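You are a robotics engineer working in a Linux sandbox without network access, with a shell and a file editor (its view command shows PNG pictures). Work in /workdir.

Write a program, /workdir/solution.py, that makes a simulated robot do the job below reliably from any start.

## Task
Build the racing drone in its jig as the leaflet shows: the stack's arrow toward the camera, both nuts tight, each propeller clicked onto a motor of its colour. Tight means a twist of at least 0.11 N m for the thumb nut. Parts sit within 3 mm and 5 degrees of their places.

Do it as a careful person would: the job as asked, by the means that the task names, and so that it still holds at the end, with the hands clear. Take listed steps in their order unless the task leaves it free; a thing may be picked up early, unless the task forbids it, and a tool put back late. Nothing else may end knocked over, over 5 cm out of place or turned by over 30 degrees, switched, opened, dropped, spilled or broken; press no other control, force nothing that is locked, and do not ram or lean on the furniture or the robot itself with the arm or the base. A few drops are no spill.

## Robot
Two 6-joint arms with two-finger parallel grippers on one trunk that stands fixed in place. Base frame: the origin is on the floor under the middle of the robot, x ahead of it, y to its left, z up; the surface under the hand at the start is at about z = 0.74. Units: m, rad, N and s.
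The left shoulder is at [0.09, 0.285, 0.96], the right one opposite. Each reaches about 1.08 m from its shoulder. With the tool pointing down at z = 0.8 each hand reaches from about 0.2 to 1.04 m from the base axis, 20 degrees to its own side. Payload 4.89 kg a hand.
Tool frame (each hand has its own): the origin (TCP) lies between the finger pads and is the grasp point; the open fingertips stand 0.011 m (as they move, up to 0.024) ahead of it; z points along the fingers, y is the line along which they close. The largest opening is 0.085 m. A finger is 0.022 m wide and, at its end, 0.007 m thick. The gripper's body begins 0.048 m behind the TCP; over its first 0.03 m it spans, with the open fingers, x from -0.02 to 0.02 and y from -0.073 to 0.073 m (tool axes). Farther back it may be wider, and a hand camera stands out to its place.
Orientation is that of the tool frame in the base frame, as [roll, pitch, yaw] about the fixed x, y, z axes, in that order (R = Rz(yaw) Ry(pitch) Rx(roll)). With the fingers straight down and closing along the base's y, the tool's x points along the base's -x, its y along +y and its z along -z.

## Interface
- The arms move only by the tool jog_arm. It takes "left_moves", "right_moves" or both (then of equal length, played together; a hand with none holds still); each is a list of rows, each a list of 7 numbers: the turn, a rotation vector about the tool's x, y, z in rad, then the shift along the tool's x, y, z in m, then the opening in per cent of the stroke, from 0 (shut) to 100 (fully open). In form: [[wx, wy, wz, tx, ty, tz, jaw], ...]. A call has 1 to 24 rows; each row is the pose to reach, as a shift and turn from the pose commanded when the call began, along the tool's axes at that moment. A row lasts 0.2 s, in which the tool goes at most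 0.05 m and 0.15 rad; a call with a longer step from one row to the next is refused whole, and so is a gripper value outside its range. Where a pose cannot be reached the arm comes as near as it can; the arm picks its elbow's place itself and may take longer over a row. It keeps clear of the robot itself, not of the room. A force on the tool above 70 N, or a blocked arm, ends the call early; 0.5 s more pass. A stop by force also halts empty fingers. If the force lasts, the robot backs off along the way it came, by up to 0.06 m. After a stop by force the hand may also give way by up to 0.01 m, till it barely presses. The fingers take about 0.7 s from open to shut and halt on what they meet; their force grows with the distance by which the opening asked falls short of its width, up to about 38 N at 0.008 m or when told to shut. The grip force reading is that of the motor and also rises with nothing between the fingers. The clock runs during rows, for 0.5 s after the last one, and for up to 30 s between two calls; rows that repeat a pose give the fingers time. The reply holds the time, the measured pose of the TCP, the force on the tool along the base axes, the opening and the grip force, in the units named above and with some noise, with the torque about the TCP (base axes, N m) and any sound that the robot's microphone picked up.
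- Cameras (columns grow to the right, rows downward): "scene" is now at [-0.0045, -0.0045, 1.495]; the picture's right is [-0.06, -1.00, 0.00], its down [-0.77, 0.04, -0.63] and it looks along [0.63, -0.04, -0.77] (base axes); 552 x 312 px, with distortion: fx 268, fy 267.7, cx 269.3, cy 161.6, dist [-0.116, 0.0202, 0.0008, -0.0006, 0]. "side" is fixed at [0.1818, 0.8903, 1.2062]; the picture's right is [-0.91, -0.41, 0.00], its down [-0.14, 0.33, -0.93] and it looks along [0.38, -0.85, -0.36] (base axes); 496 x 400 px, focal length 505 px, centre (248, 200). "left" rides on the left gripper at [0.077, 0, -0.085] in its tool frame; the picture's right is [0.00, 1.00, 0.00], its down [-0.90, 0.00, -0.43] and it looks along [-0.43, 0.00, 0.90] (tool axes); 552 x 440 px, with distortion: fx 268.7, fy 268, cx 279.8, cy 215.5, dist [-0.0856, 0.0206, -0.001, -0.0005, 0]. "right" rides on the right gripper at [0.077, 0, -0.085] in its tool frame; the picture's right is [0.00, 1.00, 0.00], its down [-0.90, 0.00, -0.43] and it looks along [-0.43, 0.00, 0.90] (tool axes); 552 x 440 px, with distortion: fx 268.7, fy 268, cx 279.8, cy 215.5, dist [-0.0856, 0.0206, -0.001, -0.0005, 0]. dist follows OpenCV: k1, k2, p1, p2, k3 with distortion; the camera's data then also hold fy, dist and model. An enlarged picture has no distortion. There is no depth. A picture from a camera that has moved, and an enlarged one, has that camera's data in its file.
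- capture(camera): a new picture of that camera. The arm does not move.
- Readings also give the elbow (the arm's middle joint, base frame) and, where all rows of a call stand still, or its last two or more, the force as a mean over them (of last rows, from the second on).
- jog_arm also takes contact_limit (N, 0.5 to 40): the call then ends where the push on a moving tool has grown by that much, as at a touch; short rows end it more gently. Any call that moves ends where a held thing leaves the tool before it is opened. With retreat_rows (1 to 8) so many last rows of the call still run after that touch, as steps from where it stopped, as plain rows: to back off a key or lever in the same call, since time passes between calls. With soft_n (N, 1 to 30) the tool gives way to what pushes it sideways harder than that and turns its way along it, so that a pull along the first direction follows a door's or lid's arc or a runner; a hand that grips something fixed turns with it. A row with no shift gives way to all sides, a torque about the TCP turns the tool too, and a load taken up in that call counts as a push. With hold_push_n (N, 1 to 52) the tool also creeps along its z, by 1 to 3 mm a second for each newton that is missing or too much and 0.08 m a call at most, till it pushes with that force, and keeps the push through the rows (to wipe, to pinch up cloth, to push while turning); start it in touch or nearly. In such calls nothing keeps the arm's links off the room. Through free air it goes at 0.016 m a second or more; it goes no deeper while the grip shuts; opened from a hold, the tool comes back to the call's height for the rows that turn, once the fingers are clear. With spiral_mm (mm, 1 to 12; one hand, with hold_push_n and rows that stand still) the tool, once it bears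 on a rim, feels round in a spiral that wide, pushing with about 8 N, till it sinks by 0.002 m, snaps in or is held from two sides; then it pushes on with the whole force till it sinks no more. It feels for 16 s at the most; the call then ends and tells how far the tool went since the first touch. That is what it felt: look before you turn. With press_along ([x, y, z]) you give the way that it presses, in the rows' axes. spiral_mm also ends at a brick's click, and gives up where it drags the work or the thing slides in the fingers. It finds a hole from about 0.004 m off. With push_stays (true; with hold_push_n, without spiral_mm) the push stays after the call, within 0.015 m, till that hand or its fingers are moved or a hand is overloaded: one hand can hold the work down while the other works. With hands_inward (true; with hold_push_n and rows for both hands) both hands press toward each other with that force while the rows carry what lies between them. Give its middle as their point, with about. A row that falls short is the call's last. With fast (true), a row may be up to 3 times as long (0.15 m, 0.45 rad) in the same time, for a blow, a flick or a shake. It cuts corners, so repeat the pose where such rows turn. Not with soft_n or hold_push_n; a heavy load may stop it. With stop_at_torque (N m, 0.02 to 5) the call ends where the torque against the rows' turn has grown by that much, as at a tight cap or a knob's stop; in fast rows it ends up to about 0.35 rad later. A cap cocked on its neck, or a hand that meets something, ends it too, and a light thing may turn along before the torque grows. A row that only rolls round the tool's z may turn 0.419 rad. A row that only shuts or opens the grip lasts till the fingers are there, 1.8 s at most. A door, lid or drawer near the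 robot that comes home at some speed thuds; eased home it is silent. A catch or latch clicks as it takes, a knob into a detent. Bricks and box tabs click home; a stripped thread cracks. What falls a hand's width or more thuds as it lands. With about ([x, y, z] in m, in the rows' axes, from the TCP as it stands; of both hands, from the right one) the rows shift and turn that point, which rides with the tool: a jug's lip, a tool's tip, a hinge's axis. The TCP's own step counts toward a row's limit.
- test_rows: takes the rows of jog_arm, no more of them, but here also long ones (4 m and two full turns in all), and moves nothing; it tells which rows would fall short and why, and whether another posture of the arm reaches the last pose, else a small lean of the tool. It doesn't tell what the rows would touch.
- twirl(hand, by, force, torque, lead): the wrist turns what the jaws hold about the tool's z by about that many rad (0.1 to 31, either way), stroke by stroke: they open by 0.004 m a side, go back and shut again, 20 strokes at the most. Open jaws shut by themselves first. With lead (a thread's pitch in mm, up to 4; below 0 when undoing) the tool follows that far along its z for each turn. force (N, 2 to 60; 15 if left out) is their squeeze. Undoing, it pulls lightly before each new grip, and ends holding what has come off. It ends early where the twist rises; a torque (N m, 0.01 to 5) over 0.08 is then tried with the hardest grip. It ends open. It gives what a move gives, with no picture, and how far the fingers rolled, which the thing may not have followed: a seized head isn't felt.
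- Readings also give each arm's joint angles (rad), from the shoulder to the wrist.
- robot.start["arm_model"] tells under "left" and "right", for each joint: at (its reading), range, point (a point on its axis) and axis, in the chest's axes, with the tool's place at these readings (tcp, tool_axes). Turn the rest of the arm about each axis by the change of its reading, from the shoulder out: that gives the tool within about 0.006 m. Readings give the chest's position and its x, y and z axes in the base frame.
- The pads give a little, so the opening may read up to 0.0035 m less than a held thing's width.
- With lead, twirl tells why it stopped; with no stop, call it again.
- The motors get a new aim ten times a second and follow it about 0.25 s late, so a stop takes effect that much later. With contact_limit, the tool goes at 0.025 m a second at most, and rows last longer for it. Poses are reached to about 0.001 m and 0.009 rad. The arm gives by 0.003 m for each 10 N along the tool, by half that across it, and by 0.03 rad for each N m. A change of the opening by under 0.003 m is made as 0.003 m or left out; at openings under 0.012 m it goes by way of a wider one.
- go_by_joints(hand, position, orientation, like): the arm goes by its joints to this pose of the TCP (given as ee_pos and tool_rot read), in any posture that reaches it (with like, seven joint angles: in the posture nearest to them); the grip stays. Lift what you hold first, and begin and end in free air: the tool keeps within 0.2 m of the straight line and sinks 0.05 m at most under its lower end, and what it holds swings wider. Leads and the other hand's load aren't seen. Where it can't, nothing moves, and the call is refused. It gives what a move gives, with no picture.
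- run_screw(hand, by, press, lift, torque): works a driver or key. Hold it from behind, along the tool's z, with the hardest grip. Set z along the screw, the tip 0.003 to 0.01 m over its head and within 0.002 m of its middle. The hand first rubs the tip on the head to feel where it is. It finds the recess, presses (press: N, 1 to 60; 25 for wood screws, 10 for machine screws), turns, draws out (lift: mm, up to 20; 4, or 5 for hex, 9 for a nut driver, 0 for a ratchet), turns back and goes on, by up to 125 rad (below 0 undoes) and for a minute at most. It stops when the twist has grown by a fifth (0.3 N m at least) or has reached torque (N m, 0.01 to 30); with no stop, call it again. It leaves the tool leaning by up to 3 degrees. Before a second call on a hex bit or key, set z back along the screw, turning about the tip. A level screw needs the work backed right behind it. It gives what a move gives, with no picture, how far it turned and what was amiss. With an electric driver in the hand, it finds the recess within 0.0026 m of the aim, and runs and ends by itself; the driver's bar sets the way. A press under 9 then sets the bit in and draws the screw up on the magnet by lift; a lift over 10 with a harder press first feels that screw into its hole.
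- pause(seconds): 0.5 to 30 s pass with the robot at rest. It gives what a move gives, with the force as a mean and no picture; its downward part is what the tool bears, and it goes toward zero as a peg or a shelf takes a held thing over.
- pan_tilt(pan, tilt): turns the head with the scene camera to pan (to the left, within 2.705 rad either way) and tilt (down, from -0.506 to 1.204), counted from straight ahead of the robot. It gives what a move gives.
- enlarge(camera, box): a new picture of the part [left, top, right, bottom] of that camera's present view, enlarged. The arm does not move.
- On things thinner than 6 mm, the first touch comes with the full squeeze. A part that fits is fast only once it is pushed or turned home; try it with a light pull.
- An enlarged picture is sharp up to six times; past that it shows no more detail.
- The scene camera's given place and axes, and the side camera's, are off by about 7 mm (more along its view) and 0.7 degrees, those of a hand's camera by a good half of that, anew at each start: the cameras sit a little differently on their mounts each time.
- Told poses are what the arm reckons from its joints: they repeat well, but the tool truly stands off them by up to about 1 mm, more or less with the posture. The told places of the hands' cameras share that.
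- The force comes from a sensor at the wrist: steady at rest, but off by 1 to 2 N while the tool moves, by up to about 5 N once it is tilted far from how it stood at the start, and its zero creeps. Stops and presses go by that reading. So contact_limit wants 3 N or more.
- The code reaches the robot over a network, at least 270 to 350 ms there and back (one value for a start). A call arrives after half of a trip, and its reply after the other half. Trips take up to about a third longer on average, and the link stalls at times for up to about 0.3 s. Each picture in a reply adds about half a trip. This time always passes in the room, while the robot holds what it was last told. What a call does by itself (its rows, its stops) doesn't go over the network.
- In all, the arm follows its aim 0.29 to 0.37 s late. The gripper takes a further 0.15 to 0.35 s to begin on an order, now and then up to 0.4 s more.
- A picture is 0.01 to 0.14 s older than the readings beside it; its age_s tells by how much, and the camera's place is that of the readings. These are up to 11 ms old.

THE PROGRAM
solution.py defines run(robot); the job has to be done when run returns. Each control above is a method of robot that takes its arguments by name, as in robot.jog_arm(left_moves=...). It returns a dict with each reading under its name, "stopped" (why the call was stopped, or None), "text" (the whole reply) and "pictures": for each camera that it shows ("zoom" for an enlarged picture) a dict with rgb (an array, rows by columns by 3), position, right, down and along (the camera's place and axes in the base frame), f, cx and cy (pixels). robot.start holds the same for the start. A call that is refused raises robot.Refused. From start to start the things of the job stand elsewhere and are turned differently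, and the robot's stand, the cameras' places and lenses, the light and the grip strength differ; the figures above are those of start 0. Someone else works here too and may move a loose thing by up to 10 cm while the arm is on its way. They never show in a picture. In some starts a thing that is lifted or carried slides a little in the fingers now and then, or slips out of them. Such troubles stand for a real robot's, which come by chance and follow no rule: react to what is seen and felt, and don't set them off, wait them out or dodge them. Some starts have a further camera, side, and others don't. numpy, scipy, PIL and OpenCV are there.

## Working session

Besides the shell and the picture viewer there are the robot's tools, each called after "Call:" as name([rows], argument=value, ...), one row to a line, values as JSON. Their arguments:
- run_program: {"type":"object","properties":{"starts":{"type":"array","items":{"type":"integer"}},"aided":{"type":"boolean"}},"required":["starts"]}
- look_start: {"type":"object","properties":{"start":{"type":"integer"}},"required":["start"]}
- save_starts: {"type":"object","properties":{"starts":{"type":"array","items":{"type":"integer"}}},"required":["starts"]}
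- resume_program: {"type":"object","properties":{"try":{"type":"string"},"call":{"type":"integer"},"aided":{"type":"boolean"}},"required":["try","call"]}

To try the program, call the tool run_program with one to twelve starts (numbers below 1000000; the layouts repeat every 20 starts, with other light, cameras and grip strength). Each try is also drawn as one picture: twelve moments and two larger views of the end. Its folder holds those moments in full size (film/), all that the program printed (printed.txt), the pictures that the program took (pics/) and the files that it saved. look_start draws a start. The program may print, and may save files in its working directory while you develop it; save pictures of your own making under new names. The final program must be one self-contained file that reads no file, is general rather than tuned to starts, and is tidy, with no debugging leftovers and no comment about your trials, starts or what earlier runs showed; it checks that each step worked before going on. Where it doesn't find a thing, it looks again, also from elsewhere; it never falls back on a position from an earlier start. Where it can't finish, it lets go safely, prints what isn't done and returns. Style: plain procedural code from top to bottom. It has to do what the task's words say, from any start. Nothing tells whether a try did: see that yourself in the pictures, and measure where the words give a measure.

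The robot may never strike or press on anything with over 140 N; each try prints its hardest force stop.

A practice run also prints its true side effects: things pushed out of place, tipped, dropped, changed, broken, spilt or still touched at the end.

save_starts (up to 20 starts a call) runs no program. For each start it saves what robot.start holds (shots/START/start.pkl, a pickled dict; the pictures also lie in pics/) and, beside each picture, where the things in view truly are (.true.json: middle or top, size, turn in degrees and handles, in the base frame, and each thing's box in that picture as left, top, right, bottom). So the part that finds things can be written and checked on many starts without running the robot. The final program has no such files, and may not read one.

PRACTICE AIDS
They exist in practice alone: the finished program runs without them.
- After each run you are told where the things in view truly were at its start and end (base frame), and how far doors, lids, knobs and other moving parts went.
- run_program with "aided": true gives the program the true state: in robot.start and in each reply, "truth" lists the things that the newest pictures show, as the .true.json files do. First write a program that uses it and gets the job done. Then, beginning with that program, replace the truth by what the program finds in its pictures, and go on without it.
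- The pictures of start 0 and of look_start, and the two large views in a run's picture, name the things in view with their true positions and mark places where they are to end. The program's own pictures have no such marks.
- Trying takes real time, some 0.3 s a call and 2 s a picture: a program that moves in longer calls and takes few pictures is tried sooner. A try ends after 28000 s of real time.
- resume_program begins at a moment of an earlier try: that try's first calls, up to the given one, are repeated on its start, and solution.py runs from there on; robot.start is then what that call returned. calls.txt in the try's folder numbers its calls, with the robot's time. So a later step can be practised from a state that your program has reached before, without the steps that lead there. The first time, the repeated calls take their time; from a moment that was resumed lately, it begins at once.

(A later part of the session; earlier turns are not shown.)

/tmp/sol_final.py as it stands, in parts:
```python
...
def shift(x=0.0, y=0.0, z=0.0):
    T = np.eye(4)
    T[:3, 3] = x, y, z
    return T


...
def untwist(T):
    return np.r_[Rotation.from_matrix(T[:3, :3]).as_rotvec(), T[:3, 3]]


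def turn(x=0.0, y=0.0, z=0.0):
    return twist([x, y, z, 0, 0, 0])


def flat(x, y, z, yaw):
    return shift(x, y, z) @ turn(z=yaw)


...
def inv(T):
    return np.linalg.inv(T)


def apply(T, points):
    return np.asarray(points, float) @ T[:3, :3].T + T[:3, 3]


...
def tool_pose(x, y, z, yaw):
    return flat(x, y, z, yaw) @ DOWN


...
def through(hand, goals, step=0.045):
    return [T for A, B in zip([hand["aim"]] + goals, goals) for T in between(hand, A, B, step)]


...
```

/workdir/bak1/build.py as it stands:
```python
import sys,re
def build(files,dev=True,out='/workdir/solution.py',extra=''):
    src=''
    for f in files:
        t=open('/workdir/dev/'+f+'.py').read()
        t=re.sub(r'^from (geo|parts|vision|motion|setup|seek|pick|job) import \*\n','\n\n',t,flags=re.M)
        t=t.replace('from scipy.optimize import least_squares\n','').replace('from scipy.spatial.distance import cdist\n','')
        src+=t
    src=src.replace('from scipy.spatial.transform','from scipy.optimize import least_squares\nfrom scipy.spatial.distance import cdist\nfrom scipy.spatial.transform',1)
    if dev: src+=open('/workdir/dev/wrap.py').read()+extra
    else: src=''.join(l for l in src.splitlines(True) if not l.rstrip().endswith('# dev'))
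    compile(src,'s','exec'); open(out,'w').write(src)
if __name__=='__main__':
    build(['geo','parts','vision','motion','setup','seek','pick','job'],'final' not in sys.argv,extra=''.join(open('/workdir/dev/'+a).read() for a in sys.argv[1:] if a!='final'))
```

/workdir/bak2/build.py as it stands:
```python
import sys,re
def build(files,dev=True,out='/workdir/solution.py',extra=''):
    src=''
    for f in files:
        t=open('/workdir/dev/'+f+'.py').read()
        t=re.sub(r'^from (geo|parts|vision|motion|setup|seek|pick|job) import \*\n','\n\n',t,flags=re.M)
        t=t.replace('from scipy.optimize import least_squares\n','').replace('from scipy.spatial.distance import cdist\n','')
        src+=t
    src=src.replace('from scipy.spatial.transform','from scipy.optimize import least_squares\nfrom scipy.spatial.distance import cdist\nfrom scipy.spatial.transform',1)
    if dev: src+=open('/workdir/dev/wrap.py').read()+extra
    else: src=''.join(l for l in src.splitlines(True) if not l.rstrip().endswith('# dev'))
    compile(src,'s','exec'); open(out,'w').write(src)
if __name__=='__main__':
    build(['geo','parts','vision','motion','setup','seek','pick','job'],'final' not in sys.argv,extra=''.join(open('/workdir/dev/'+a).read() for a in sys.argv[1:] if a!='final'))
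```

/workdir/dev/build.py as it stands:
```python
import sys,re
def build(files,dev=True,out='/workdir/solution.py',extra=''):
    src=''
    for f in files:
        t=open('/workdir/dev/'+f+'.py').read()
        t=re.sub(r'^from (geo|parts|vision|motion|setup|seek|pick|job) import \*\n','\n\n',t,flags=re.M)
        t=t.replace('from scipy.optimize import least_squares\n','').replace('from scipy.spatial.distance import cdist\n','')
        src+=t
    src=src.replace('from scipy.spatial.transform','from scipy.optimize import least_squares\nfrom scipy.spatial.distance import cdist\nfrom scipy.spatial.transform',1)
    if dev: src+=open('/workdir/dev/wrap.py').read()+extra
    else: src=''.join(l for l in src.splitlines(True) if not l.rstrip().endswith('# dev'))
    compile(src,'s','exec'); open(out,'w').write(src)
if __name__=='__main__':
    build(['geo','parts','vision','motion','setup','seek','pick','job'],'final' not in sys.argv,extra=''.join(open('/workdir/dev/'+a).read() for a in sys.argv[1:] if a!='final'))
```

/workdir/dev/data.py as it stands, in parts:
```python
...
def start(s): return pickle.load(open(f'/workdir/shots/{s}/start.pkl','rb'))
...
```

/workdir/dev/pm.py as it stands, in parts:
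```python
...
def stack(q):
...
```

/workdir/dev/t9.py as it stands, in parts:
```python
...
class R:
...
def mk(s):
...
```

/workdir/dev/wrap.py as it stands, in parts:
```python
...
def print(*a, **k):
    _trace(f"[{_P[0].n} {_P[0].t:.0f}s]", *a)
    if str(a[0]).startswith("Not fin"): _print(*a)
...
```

View /workdir/runs/014_start0/film.png

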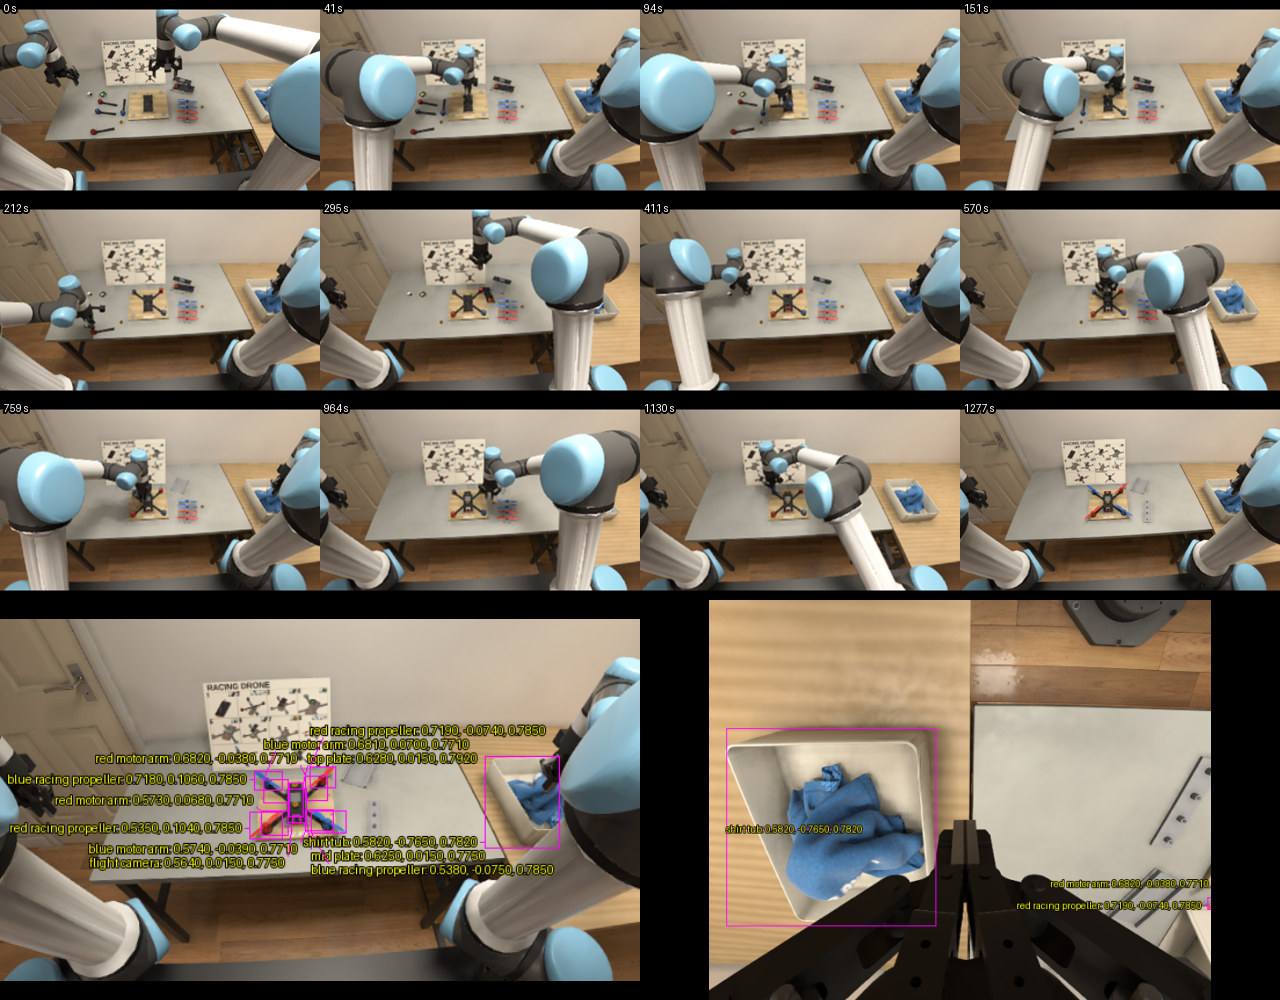

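```bash
cd /workdir/dev; cat > t12.py <<'E'
from t9 import *
r,w=mk(0); AM=r.start['arm_model']; C=np.array(r.start['chest position'])
def fk(n,q):
    m=AM[n]; T=np.eye(4); pts=[]
    for i in range(7):
        p=np.array(m['point'][i])+C; pts.append(apply(T,p))
        T=T@shift(*p)@turn(*(np.array(m['axis'][i])*(q[i]-m['at'][i])))@shift(*-p)
    E=shift(*(np.array(m['tcp'])+C)); E[:3,:3]=np.array(m['tool_axes']).T
    return T@E,np.array(pts)
def ik(n,q,T):
    q=np.array(q,float)
    for _ in range(30):
        P=fk(n,q)[0]; e=untwist(inv(P)@T)
        if np.abs(e).max()<1e-3: return q
        J=np.stack([untwist(inv(P)@fk(n,q+d*1e-5)[0])/1e-5 for d in np.eye(7)],1)
        d=np.linalg.solve(J.T@J+1e-6*np.eye(7),J.T@e); q+=d/max(1,np.abs(d).max()/0.3)
    return None
def follow(n,goals):
    h=w['hands'][n]; q=np.array(AM[n]['at']); h['aim']=fk(n,q)[0]; Q=[];low=9
    for T in through(h,goals):
        q=ik(n,q,T)
        if q is None: return None
        Q.append(q); low=min(low,fk(n,q)[1][3:,2].min())
    return np.array(Q),low
if __name__=='__main__':
  for side,(a,b) in ((-1,('right','left')),(1,('left','right'))):
    for x,z in ((0.42,1.12),(0.47,1.15)):
      for az in (25,35):
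        for tilt in (75,):
          for yaw in (0,45,90,-45,-90):
            axis=np.array([np.cos(np.radians(az)),-side*np.sin(np.radians(az)),0])*-side
            A=shift(x,0,z)@turn(*axis*np.radians(tilt))@tool_pose(0,0,0,side*np.radians(yaw))
            o=f'{a} {x} az{az} t{tilt} y{yaw} {A[:3,2]}'
            for n,T in ((a,A),(b,A@shift(z=0.048)@turn(y=np.pi)),(b,A@shift(z=0.048)@turn(x=np.pi))):
                h=w['hands'][n]; f=follow(n,[tool_pose(0.45,h['side']*0.6,1.0,0),T@shift(z=-0.08),T])
                if f is None: o+=' | fail'; continue
                Q,low=f; R=np.array(AM[n]['range']); m=np.minimum(Q-R[:,0],R[:,1]-Q).min(0); m[2]=9
                o+=f' | lim {m.min():.2f}j{m.argmin()} sing {np.abs(np.sin(Q[:,5])).min():.2f} low {low:.2f} w3 {Q[-1,6]:.1f} cam{T[2,0]:.1f}'
            print(o)
  print(Q[-1])
E
python3 t12.py
```

```text
right 0.42 az25 t75 y0 [-0.408  0.875 -0.259] | lim 0.78j3 sing 0.37 low 1.14 w3 -0.4 cam0.4 | lim -3.98j6 sing 0.10 low 0.95 w3 -7.0 cam-0.4 | lim -0.83j6 sing 0.10 low 0.95 w3 -3.9 cam0.4
right 0.42 az25 t75 y45 [-0.408  0.875 -0.259] | lim 0.78j3 sing 0.37 low 1.14 w3 0.4 cam0.9 | lim -3.19j6 sing 0.09 low 0.95 w3 -6.2 cam-0.9 | lim -0.22j4 sing 0.09 low 0.95 w3 -3.1 cam0.9
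right 0.42 az25 t75 y90 [-0.408  0.875 -0.259] | lim 0.78j3 sing 0.37 low 1.14 w3 1.2 cam0.9 | lim -2.40j6 sing 0.10 low 0.95 w3 -5.5 cam-0.9 | lim -0.22j4 sing 0.10 low 0.95 w3 -2.3 cam0.9
right 0.42 az25 t75 y-45 [-0.408  0.875 -0.259] | lim 0.78j3 sing 0.37 low 1.14 w3 -1.2 cam-0.3 | lim -4.76j6 sing 0.09 low 0.95 w3 -7.8 cam0.3 | lim -1.62j6 sing 0.12 low 0.95 w3 -4.7 cam-0.3
right 0.42 az25 t75 y-90 [-0.408  0.875 -0.259] | lim 0.78j3 sing 0.37 low 1.14 w3 -2.0 cam-0.9 | lim -0.22j4 sing 0.10 low 0.95 w3 -2.3 cam0.9 | lim -2.40j6 sing 0.10 low 0.95 w3 -5.5 cam-0.9
right 0.42 az35 t75 y0 [-0.554  0.791 -0.259] | lim 0.78j3 sing 0.48 low 1.14 w3 -0.4 cam0.6 | lim -0.83j6 sing 0.00 low 1.05 w3 -3.9 cam-0.6 | lim 0.17j3 sing 0.10 low 1.05 w3 -0.7 cam0.6
right 0.42 az35 t75 y45 [-0.554  0.791 -0.259] | lim 0.78j3 sing 0.48 low 1.14 w3 0.3 cam1.0 | lim -0.05j6 sing 0.10 low 1.05 w3 -3.1 cam-1.0 | lim 0.17j3 sing 0.00 low 1.05 w3 0.0 cam1.0
right 0.42 az35 t75 y90 [-0.554  0.791 -0.259] | lim 0.78j3 sing 0.48 low 1.14 w3 1.1 cam0.8 | lim 0.17j3 sing 0.04 low 1.05 w3 -2.3 cam-0.8 | lim -2.40j6 sing 0.06 low 1.05 w3 -5.5 cam0.8
right 0.42 az35 t75 y-45 [-0.554  0.791 -0.259] | lim 0.78j3 sing 0.48 low 1.14 w3 -1.2 cam-0.2 | lim -1.62j6 sing 0.03 low 1.05 w3 -4.7 cam0.2 | lim 0.17j3 sing 0.04 low 1.05 w3 -1.5 cam-0.2
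right 0.42 az35 t75 y-90 [-0.554  0.791 -0.259] | lim 0.78j3 sing 0.48 low 1.14 w3 -2.0 cam-0.8 | lim -2.40j6 sing 0.06 low 1.05 w3 -5.5 cam0.8 | lim 0.17j3 sing 0.04 low 1.05 w3 -2.3 cam-0.8
right 0.47 az25 t75 y0 [-0.408  0.875 -0.259] | lim 0.78j3 sing 0.38 low 1.14 w3 -0.4 cam0.4 | lim -3.96j6 sing 0.02 low 0.98 w3 -7.0 cam-0.4 | lim 0.18j3 sing 0.03 low 1.08 w3 -0.7 cam0.4
right 0.47 az25 t75 y45 [-0.408  0.875 -0.259] | lim 0.78j3 sing 0.38 low 1.14 w3 0.4 cam0.9 | lim -3.17j6 sing 0.06 low 0.98 w3 -6.2 cam-0.9 | lim -0.38j4 sing 0.05 low 0.98 w3 -3.1 cam0.9
right 0.47 az25 t75 y90 [-0.408  0.875 -0.259] | lim 0.78j3 sing 0.38 low 1.14 w3 1.1 cam0.9 | lim 0.19j3 sing 0.03 low 1.08 w3 -2.3 cam-0.9 | lim 0.19j3 sing 0.03 low 1.08 w3 0.8 cam0.9
right 0.47 az25 t75 y-45 [-0.408  0.875 -0.259] | lim 0.78j3 sing 0.38 low 1.14 w3 -1.2 cam-0.3 | lim -4.74j6 sing 0.03 low 0.98 w3 -7.8 cam0.3 | lim -1.60j6 sing 0.02 low 0.98 w3 -4.7 cam-0.3
right 0.47 az25 t75 y-90 [-0.408  0.875 -0.259] | lim 0.78j3 sing 0.38 low 1.14 w3 -2.0 cam-0.9 | lim 0.19j3 sing 0.03 low 1.08 w3 0.8 cam0.9 | lim 0.19j3 sing 0.03 low 1.08 w3 -2.3 cam-0.9
right 0.47 az35 t75 y0 [-0.554  0.791 -0.259] | lim 0.78j3 sing 0.49 low 1.14 w3 -0.5 cam0.6 | lim -0.21j4 sing 0.10 low 0.96 w3 -0.7 cam-0.6 | lim -0.21j4 sing 0.10 low 0.96 w3 2.4 cam0.6
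right 0.47 az35 t75 y45 [-0.554  0.791 -0.259] | lim 0.78j3 sing 0.49 low 1.14 w3 0.3 cam1.0 | lim -0.21j4 sing 0.10 low 0.96 w3 0.1 cam-1.0 | lim -0.29j6 sing 0.10 low 0.96 w3 3.2 cam1.0
right 0.47 az35 t75 y90 [-0.554  0.791 -0.259] | lim 0.78j3 sing 0.49 low 1.14 w3 1.1 cam0.8 | lim -0.21j4 sing 0.11 low 0.96 w3 0.8 cam-0.8 | lim -0.49j6 sing 0.10 low 0.96 w3 -2.3 cam0.8
right 0.47 az35 t75 y-45 [-0.554  0.791 -0.259] | lim 0.78j3 sing 0.49 low 1.14 w3 -1.2 cam-0.2 | lim -0.21j4 sing 0.10 low 0.96 w3 -1.5 cam0.2 | lim -0.21j4 sing 0.11 low 0.96 w3 1.6 cam-0.2
right 0.47 az35 t75 y-90 [-0.554  0.791 -0.259] | lim 0.78j3 sing 0.49 low 1.14 w3 -2.0 cam-0.8 | lim -0.49j6 sing 0.10 low 0.96 w3 -2.3 cam0.8 | lim -0.21j4 sing 0.11 low 0.96 w3 0.8 cam-0.8
left 0.42 az25 t75 y0 [-0.408 -0.875 -0.259] | lim 0.79j3 sing 0.37 low 1.14 w3 -0.4 cam0.4 | lim -3.98j6 sing 0.10 low 0.95 w3 -7.0 cam-0.4 | lim -0.83j6 sing 0.10 low 0.95 w3 -3.9 cam0.4
left 0.42 az25 t75 y45 [-0.408 -0.875 -0.259] | lim 0.79j3 sing 0.37 low 1.14 w3 0.4 cam0.9 | lim -3.19j6 sing 0.09 low 0.95 w3 -6.2 cam-0.9 | lim -0.22j4 sing 0.09 low 0.95 w3 -3.1 cam0.9
left 0.42 az25 t75 y90 [-0.408 -0.875 -0.259] | lim 0.79j3 sing 0.37 low 1.14 w3 1.2 cam0.9 | lim -2.40j6 sing 0.10 low 0.95 w3 -5.5 cam-0.9 | lim -0.22j4 sing 0.10 low 0.95 w3 -2.3 cam0.9
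left 0.42 az25 t75 y-45 [-0.408 -0.875 -0.259] | lim 0.79j3 sing 0.37 low 1.14 w3 -1.2 cam-0.3 | lim -4.76j6 sing 0.09 low 0.95 w3 -7.8 cam0.3 | lim -1.62j6 sing 0.12 low 0.95 w3 -4.7 cam-0.3
left 0.42 az25 t75 y-90 [-0.408 -0.875 -0.259] | lim 0.79j3 sing 0.37 low 1.14 w3 -2.0 cam-0.9 | lim -0.22j4 sing 0.10 low 0.95 w3 -2.3 cam0.9 | lim -2.40j6 sing 0.10 low 0.95 w3 -5.5 cam-0.9
left 0.42 az35 t75 y0 [-0.554 -0.791 -0.259] | lim 0.79j3 sing 0.48 low 1.14 w3 -0.4 cam0.6 | lim -0.83j6 sing 0.00 low 1.05 w3 -3.9 cam-0.6 | lim 0.17j3 sing 0.11 low 1.05 w3 -0.7 cam0.6
left 0.42 az35 t75 y45 [-0.554 -0.791 -0.259] | lim 0.79j3 sing 0.48 low 1.14 w3 0.3 cam1.0 | lim -0.05j6 sing 0.11 low 1.05 w3 -3.1 cam-1.0 | lim 0.17j3 sing 0.00 low 1.05 w3 0.0 cam1.0
left 0.42 az35 t75 y90 [-0.554 -0.791 -0.259] | lim 0.79j3 sing 0.48 low 1.14 w3 1.1 cam0.8 | lim 0.17j3 sing 0.04 low 1.05 w3 -2.3 cam-0.8 | lim -2.40j6 sing 0.06 low 1.05 w3 -5.5 cam0.8
left 0.42 az35 t75 y-45 [-0.554 -0.791 -0.259] | lim 0.79j3 sing 0.48 low 1.14 w3 -1.2 cam-0.2 | lim -1.62j6 sing 0.03 low 1.05 w3 -4.7 cam0.2 | lim 0.17j3 sing 0.04 low 1.05 w3 -1.5 cam-0.2
left 0.42 az35 t75 y-90 [-0.554 -0.791 -0.259] | lim 0.79j3 sing 0.48 low 1.14 w3 -2.0 cam-0.8 | lim -2.40j6 sing 0.06 low 1.05 w3 -5.5 cam0.8 | lim 0.17j3 sing 0.04 low 1.05 w3 -2.3 cam-0.8
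left 0.47 az25 t75 y0 [-0.408 -0.875 -0.259] | lim 0.79j3 sing 0.38 low 1.14 w3 -0.4 cam0.4 | lim -3.96j6 sing 0.02 low 0.98 w3 -7.0 cam-0.4 | lim 0.19j3 sing 0.03 low 1.08 w3 -0.7 cam0.4
left 0.47 az25 t75 y45 [-0.408 -0.875 -0.259] | lim 0.79j3 sing 0.38 low 1.14 w3 0.4 cam0.9 | lim -3.17j6 sing 0.06 low 0.98 w3 -6.2 cam-0.9 | lim -0.38j4 sing 0.05 low 0.98 w3 -3.1 cam0.9
left 0.47 az25 t75 y90 [-0.408 -0.875 -0.259] | lim 0.79j3 sing 0.38 low 1.14 w3 1.1 cam0.9 | lim 0.19j3 sing 0.03 low 1.08 w3 -2.3 cam-0.9 | lim 0.19j3 sing 0.03 low 1.08 w3 0.8 cam0.9
left 0.47 az25 t75 y-45 [-0.408 -0.875 -0.259] | lim 0.79j3 sing 0.38 low 1.14 w3 -1.2 cam-0.3 | lim -4.74j6 sing 0.03 low 0.98 w3 -7.8 cam0.3 | lim -1.60j6 sing 0.02 low 0.98 w3 -4.7 cam-0.3
left 0.47 az25 t75 y-90 [-0.408 -0.875 -0.259] | lim 0.79j3 sing 0.38 low 1.14 w3 -2.0 cam-0.9 | lim 0.19j3 sing 0.03 low 1.08 w3 0.8 cam0.9 | lim 0.19j3 sing 0.03 low 1.08 w3 -2.3 cam-0.9
left 0.47 az35 t75 y0 [-0.554 -0.791 -0.259] | lim 0.79j3 sing 0.49 low 1.14 w3 -0.5 cam0.6 | lim -0.21j4 sing 0.10 low 0.96 w3 -0.7 cam-0.6 | lim -0.21j4 sing 0.10 low 0.96 w3 2.4 cam0.6
left 0.47 az35 t75 y45 [-0.554 -0.791 -0.259] | lim 0.79j3 sing 0.49 low 1.14 w3 0.3 cam1.0 | lim -0.21j4 sing 0.10 low 0.96 w3 0.1 cam-1.0 | lim -0.29j6 sing 0.10 low 0.96 w3 3.2 cam1.0
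left 0.47 az35 t75 y90 [-0.554 -0.791 -0.259] | lim 0.79j3 sing 0.49 low 1.14 w3 1.1 cam0.8 | lim -0.21j4 sing 0.11 low 0.96 w3 0.8 cam-0.8 | lim -0.49j6 sing 0.10 low 0.96 w3 -2.3 cam0.8
left 0.47 az35 t75 y-45 [-0.554 -0.791 -0.259] | lim 0.79j3 sing 0.49 low 1.14 w3 -1.2 cam-0.2 | lim -0.21j4 sing 0.10 low 0.96 w3 -1.5 cam0.2 | lim -0.21j4 sing 0.11 low 0.96 w3 1.6 cam-0.2
left 0.47 az35 t75 y-90 [-0.554 -0.791 -0.259] | lim 0.79j3 sing 0.49 low 1.14 w3 -2.0 cam-0.8 | lim -0.49j6 sing 0.10 low 0.96 w3 -2.3 cam0.8 | lim -0.21j4 sing 0.11 low 0.96 w3 0.8 cam-0.8
[0.211 0.428 0.    2.344 4.693 0.853 0.847]
```

```bash
cd /workdir/dev; cat > t13.py <<'E'
from t12 import *
side,a,b=-1,'right','left'
def pointing(x,y,z,az,tilt,yaw): return flat(x,y,z,az)@turn(y=-tilt)@turn(z=-az)@tool_pose(0,0,0,yaw)
for x,y,z in ((0.5,0,1.2),(0.5,-0.06,1.2),(0.55,-0.06,1.25),(0.48,-0.1,1.2)):
  for az in (50,40):
    for tilt in (90,100):
      for yaw in (-45,45):
            B=pointing(x,y,z,np.radians(-az),np.radians(tilt),np.radians(yaw))
            via=pointing(x+0.05,0.25,z,0,np.radians(tilt),np.radians(yaw))
            o=f'{x,y,z} az{az} t{tilt} y{yaw} {B[:3,2]}'
            for n,G in ((b,[via,B@shift(z=-0.08),B]),(a,[B@shift(z=0.048)@turn(y=np.pi)]),(a,[B@shift(z=0.048)@turn(x=np.pi)])):
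                h=w['hands'][n]; f=follow(n,[tool_pose(0.45,h['side']*0.6,1.0,0)]+G)
                if f is None: o+=' | fail'; continue
                Q,low=f; R=np.array(AM[n]['range']); m=np.minimum(Q-R[:,0],R[:,1]-Q).min(0); m[2]=9
                o+=f' | lim {m.min():.2f}j{m.argmin()} sing {np.abs(np.sin(Q[:,5])).min():.2f} low {low:.2f} w3 {Q[-1,6]:.1f} cam{G[-1][2,0]:.1f}'
                if n==b: o+=f' e{Q[:,3].max():.1f} w1 {Q[:,4].max():.1f}'
            print(o)
E
python3 t13.py
```

```text
(0.5, 0, 1.2) az50 t90 y-45 [ 0.643 -0.766  0.   ] | lim 0.37j3 sing 0.76 low 1.10 w3 0.1 cam-1.0 e2.5 w1 4.0 | lim 0.78j3 sing 0.56 low 1.14 w3 0.1 cam1.0 | lim -0.00j6 sing 0.56 low 1.14 w3 -3.1 cam-1.0
(0.5, 0, 1.2) az50 t90 y45 [ 0.643 -0.766 -0.   ] | lim 0.37j3 sing 0.76 low 1.10 w3 1.7 cam0.1 e2.5 w1 4.0 | lim 0.78j3 sing 0.56 low 1.14 w3 1.7 cam-0.1 | lim 0.78j3 sing 0.56 low 1.14 w3 -1.5 cam0.1
(0.5, 0, 1.2) az50 t100 y-45 [ 0.633 -0.754  0.174] | lim 0.30j3 sing 0.77 low 1.05 w3 0.2 cam-1.0 e2.6 w1 4.4 | lim 0.78j3 sing 0.58 low 1.14 w3 0.3 cam1.0 | lim 0.25j6 sing 0.58 low 1.14 w3 -2.8 cam-1.0
(0.5, 0, 1.2) az50 t100 y45 [ 0.633 -0.754  0.174] | lim 0.30j3 sing 0.77 low 1.05 w3 1.8 cam0.1 e2.6 w1 4.4 | lim 0.78j3 sing 0.58 low 1.14 w3 1.9 cam-0.1 | lim 0.78j3 sing 0.58 low 1.14 w3 -1.2 cam0.1
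(0.5, 0, 1.2) az40 t90 y-45 [ 0.766 -0.643  0.   ] | lim 0.37j3 sing 0.93 low 1.10 w3 -0.1 cam-1.0 e2.5 w1 4.0 | lim 0.66j3 sing 0.66 low 1.14 w3 -0.1 cam1.0 | lim -0.17j6 sing 0.66 low 1.14 w3 -3.2 cam-1.0
(0.5, 0, 1.2) az40 t90 y45 [ 0.766 -0.643 -0.   ] | lim 0.37j3 sing 0.93 low 1.10 w3 1.5 cam-0.1 e2.5 w1 4.0 | lim 0.66j3 sing 0.66 low 1.14 w3 1.5 cam0.1 | lim 0.66j3 sing 0.66 low 1.14 w3 -1.7 cam-0.1
(0.5, 0, 1.2) az40 t100 y-45 [ 0.754 -0.633  0.174] | lim 0.30j3 sing 0.91 low 1.05 w3 -0.0 cam-1.0 e2.6 w1 4.3 | lim 0.67j3 sing 0.67 low 1.14 w3 0.1 cam1.0 | lim 0.02j6 sing 0.67 low 1.14 w3 -3.0 cam-1.0
(0.5, 0, 1.2) az40 t100 y45 [ 0.754 -0.633  0.174] | lim 0.30j3 sing 0.91 low 1.05 w3 1.5 cam-0.1 e2.6 w1 4.3 | lim 0.67j3 sing 0.67 low 1.14 w3 1.7 cam0.1 | lim 0.67j3 sing 0.67 low 1.14 w3 -1.5 cam-0.1
(0.5, -0.06, 1.2) az50 t90 y-45 [ 0.643 -0.766  0.   ] | lim 0.37j3 sing 0.88 low 1.10 w3 0.1 cam-1.0 e2.5 w1 4.0 | lim 0.78j3 sing 0.64 low 1.14 w3 0.1 cam1.0 | lim 0.00j6 sing 0.64 low 1.14 w3 -3.1 cam-1.0
(0.5, -0.06, 1.2) az50 t90 y45 [ 0.643 -0.766 -0.   ] | lim 0.37j3 sing 0.88 low 1.10 w3 1.7 cam0.1 e2.5 w1 4.0 | lim 0.78j3 sing 0.64 low 1.14 w3 1.7 cam-0.1 | lim 0.78j3 sing 0.64 low 1.14 w3 -1.5 cam0.1
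(0.5, -0.06, 1.2) az50 t100 y-45 [ 0.633 -0.754  0.174] | lim 0.30j3 sing 0.88 low 1.05 w3 0.2 cam-1.0 e2.6 w1 4.3 | lim 0.78j3 sing 0.65 low 1.14 w3 0.3 cam1.0 | lim 0.21j6 sing 0.65 low 1.14 w3 -2.8 cam-1.0
(0.5, -0.06, 1.2) az50 t100 y45 [ 0.633 -0.754  0.174] | lim 0.30j3 sing 0.88 low 1.05 w3 1.7 cam0.1 e2.6 w1 4.3 | lim 0.78j3 sing 0.65 low 1.14 w3 1.9 cam-0.1 | lim 0.78j3 sing 0.65 low 1.14 w3 -1.3 cam0.1
(0.5, -0.06, 1.2) az40 t90 y-45 [ 0.766 -0.643  0.   ] | lim 0.37j3 sing 0.93 low 1.10 w3 -0.1 cam-1.0 e2.5 w1 4.0 | lim 0.77j3 sing 0.73 low 1.14 w3 -0.1 cam1.0 | lim -0.17j6 sing 0.73 low 1.14 w3 -3.2 cam-1.0
(0.5, -0.06, 1.2) az40 t90 y45 [ 0.766 -0.643 -0.   ] | lim 0.37j3 sing 0.93 low 1.10 w3 1.5 cam-0.1 e2.5 w1 4.0 | lim 0.76j3 sing 0.73 low 1.14 w3 1.5 cam0.1 | lim 0.77j3 sing 0.73 low 1.14 w3 -1.7 cam-0.1
(0.5, -0.06, 1.2) az40 t100 y-45 [ 0.754 -0.633  0.174] | lim 0.30j3 sing 0.91 low 1.05 w3 -0.1 cam-1.0 e2.6 w1 4.3 | lim 0.77j3 sing 0.73 low 1.14 w3 0.1 cam1.0 | lim -0.01j6 sing 0.73 low 1.14 w3 -3.1 cam-1.0
(0.5, -0.06, 1.2) az40 t100 y45 [ 0.754 -0.633  0.174] | lim 0.30j3 sing 0.91 low 1.05 w3 1.5 cam-0.1 e2.6 w1 4.3 | lim 0.76j3 sing 0.73 low 1.14 w3 1.6 cam0.1 | lim 0.77j3 sing 0.73 low 1.14 w3 -1.5 cam-0.1
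(0.55, -0.06, 1.25) az50 t90 y-45 [ 0.643 -0.766  0.   ] | lim 0.51j3 sing 0.85 low 1.14 w3 0.1 cam-1.0 e2.4 w1 3.8 | lim 0.56j3 sing 0.64 low 1.14 w3 0.1 cam1.0 | lim 0.00j6 sing 0.64 low 1.14 w3 -3.1 cam-1.0
(0.55, -0.06, 1.25) az50 t90 y45 [ 0.643 -0.766 -0.   ] | lim 0.51j3 sing 0.85 low 1.14 w3 1.7 cam0.1 e2.4 w1 3.8 | lim 0.56j3 sing 0.64 low 1.14 w3 1.7 cam-0.1 | lim 0.56j3 sing 0.64 low 1.14 w3 -1.5 cam0.1
(0.55, -0.06, 1.25) az50 t100 y-45 [ 0.633 -0.754  0.174] | lim 0.44j3 sing 0.86 low 1.10 w3 0.2 cam-1.0 e2.4 w1 4.1 | lim 0.56j3 sing 0.65 low 1.14 w3 0.3 cam1.0 | lim 0.21j6 sing 0.65 low 1.14 w3 -2.8 cam-1.0
(0.55, -0.06, 1.25) az50 t100 y45 [ 0.633 -0.754  0.174] | lim 0.44j3 sing 0.86 low 1.10 w3 1.7 cam0.1 e2.4 w1 4.1 | lim 0.55j3 sing 0.65 low 1.14 w3 1.9 cam-0.1 | lim 0.56j3 sing 0.65 low 1.14 w3 -1.3 cam0.1
(0.55, -0.06, 1.25) az40 t90 y-45 [ 0.766 -0.643  0.   ] | lim 0.51j3 sing 0.94 low 1.14 w3 -0.1 cam-1.0 e2.4 w1 3.8 | fail | fail
(0.55, -0.06, 1.25) az40 t90 y45 [ 0.766 -0.643 -0.   ] | lim 0.51j3 sing 0.94 low 1.14 w3 1.5 cam-0.1 e2.4 w1 3.8 | fail | fail
(0.55, -0.06, 1.25) az40 t100 y-45 [ 0.754 -0.633  0.174] | lim 0.44j3 sing 0.93 low 1.10 w3 -0.1 cam-1.0 e2.4 w1 4.1 | fail | fail
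(0.55, -0.06, 1.25) az40 t100 y45 [ 0.754 -0.633  0.174] | lim 0.44j3 sing 0.93 low 1.10 w3 1.5 cam-0.1 e2.4 w1 4.1 | fail | fail
(0.48, -0.1, 1.2) az50 t90 y-45 [ 0.643 -0.766  0.   ] | lim 0.34j3 sing 0.93 low 1.10 w3 0.1 cam-1.0 e2.5 w1 4.0 | lim 0.78j3 sing 0.69 low 1.14 w3 0.1 cam1.0 | lim 0.00j6 sing 0.69 low 1.14 w3 -3.1 cam-1.0
(0.48, -0.1, 1.2) az50 t90 y45 [ 0.643 -0.766 -0.   ] | lim 0.34j3 sing 0.93 low 1.10 w3 1.7 cam0.1 e2.5 w1 4.0 | lim 0.78j3 sing 0.69 low 1.14 w3 1.7 cam-0.1 | lim 0.78j3 sing 0.69 low 1.14 w3 -1.5 cam0.1
(0.48, -0.1, 1.2) az50 t100 y-45 [ 0.633 -0.754  0.174] | lim 0.27j3 sing 0.90 low 1.05 w3 0.1 cam-1.0 e2.6 w1 4.3 | lim 0.78j3 sing 0.70 low 1.14 w3 0.3 cam1.0 | lim 0.18j6 sing 0.70 low 1.14 w3 -2.9 cam-1.0
(0.48, -0.1, 1.2) az50 t100 y45 [ 0.633 -0.754  0.174] | lim 0.27j3 sing 0.90 low 1.05 w3 1.7 cam0.1 e2.6 w1 4.3 | lim 0.78j3 sing 0.70 low 1.14 w3 1.8 cam-0.1 | lim 0.78j3 sing 0.70 low 1.14 w3 -1.3 cam0.1
(0.48, -0.1, 1.2) az40 t90 y-45 [ 0.766 -0.643  0.   ] | lim 0.34j3 sing 0.93 low 1.10 w3 -0.1 cam-1.0 e2.5 w1 4.0 | lim 0.78j3 sing 0.77 low 1.14 w3 -0.1 cam1.0 | lim -0.17j6 sing 0.77 low 1.14 w3 -3.2 cam-1.0
(0.48, -0.1, 1.2) az40 t90 y45 [ 0.766 -0.643 -0.   ] | lim 0.34j3 sing 0.93 low 1.10 w3 1.5 cam-0.1 e2.5 w1 4.0 | lim 0.78j3 sing 0.77 low 1.14 w3 1.5 cam0.1 | lim 0.78j3 sing 0.77 low 1.14 w3 -1.7 cam-0.1
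(0.48, -0.1, 1.2) az40 t100 y-45 [ 0.754 -0.633  0.174] | lim 0.27j3 sing 0.90 low 1.05 w3 -0.1 cam-1.0 e2.6 w1 4.3 | lim 0.78j3 sing 0.77 low 1.14 w3 0.1 cam1.0 | lim -0.03j6 sing 0.77 low 1.14 w3 -3.1 cam-1.0
(0.48, -0.1, 1.2) az40 t100 y45 [ 0.754 -0.633  0.174] | lim 0.27j3 sing 0.90 low 1.05 w3 1.5 cam-0.1 e2.6 w1 4.3 | lim 0.78j3 sing 0.77 low 1.14 w3 1.6 cam0.1 | lim 0.78j3 sing 0.77 low 1.14 w3 -1.5 cam-0.1
```

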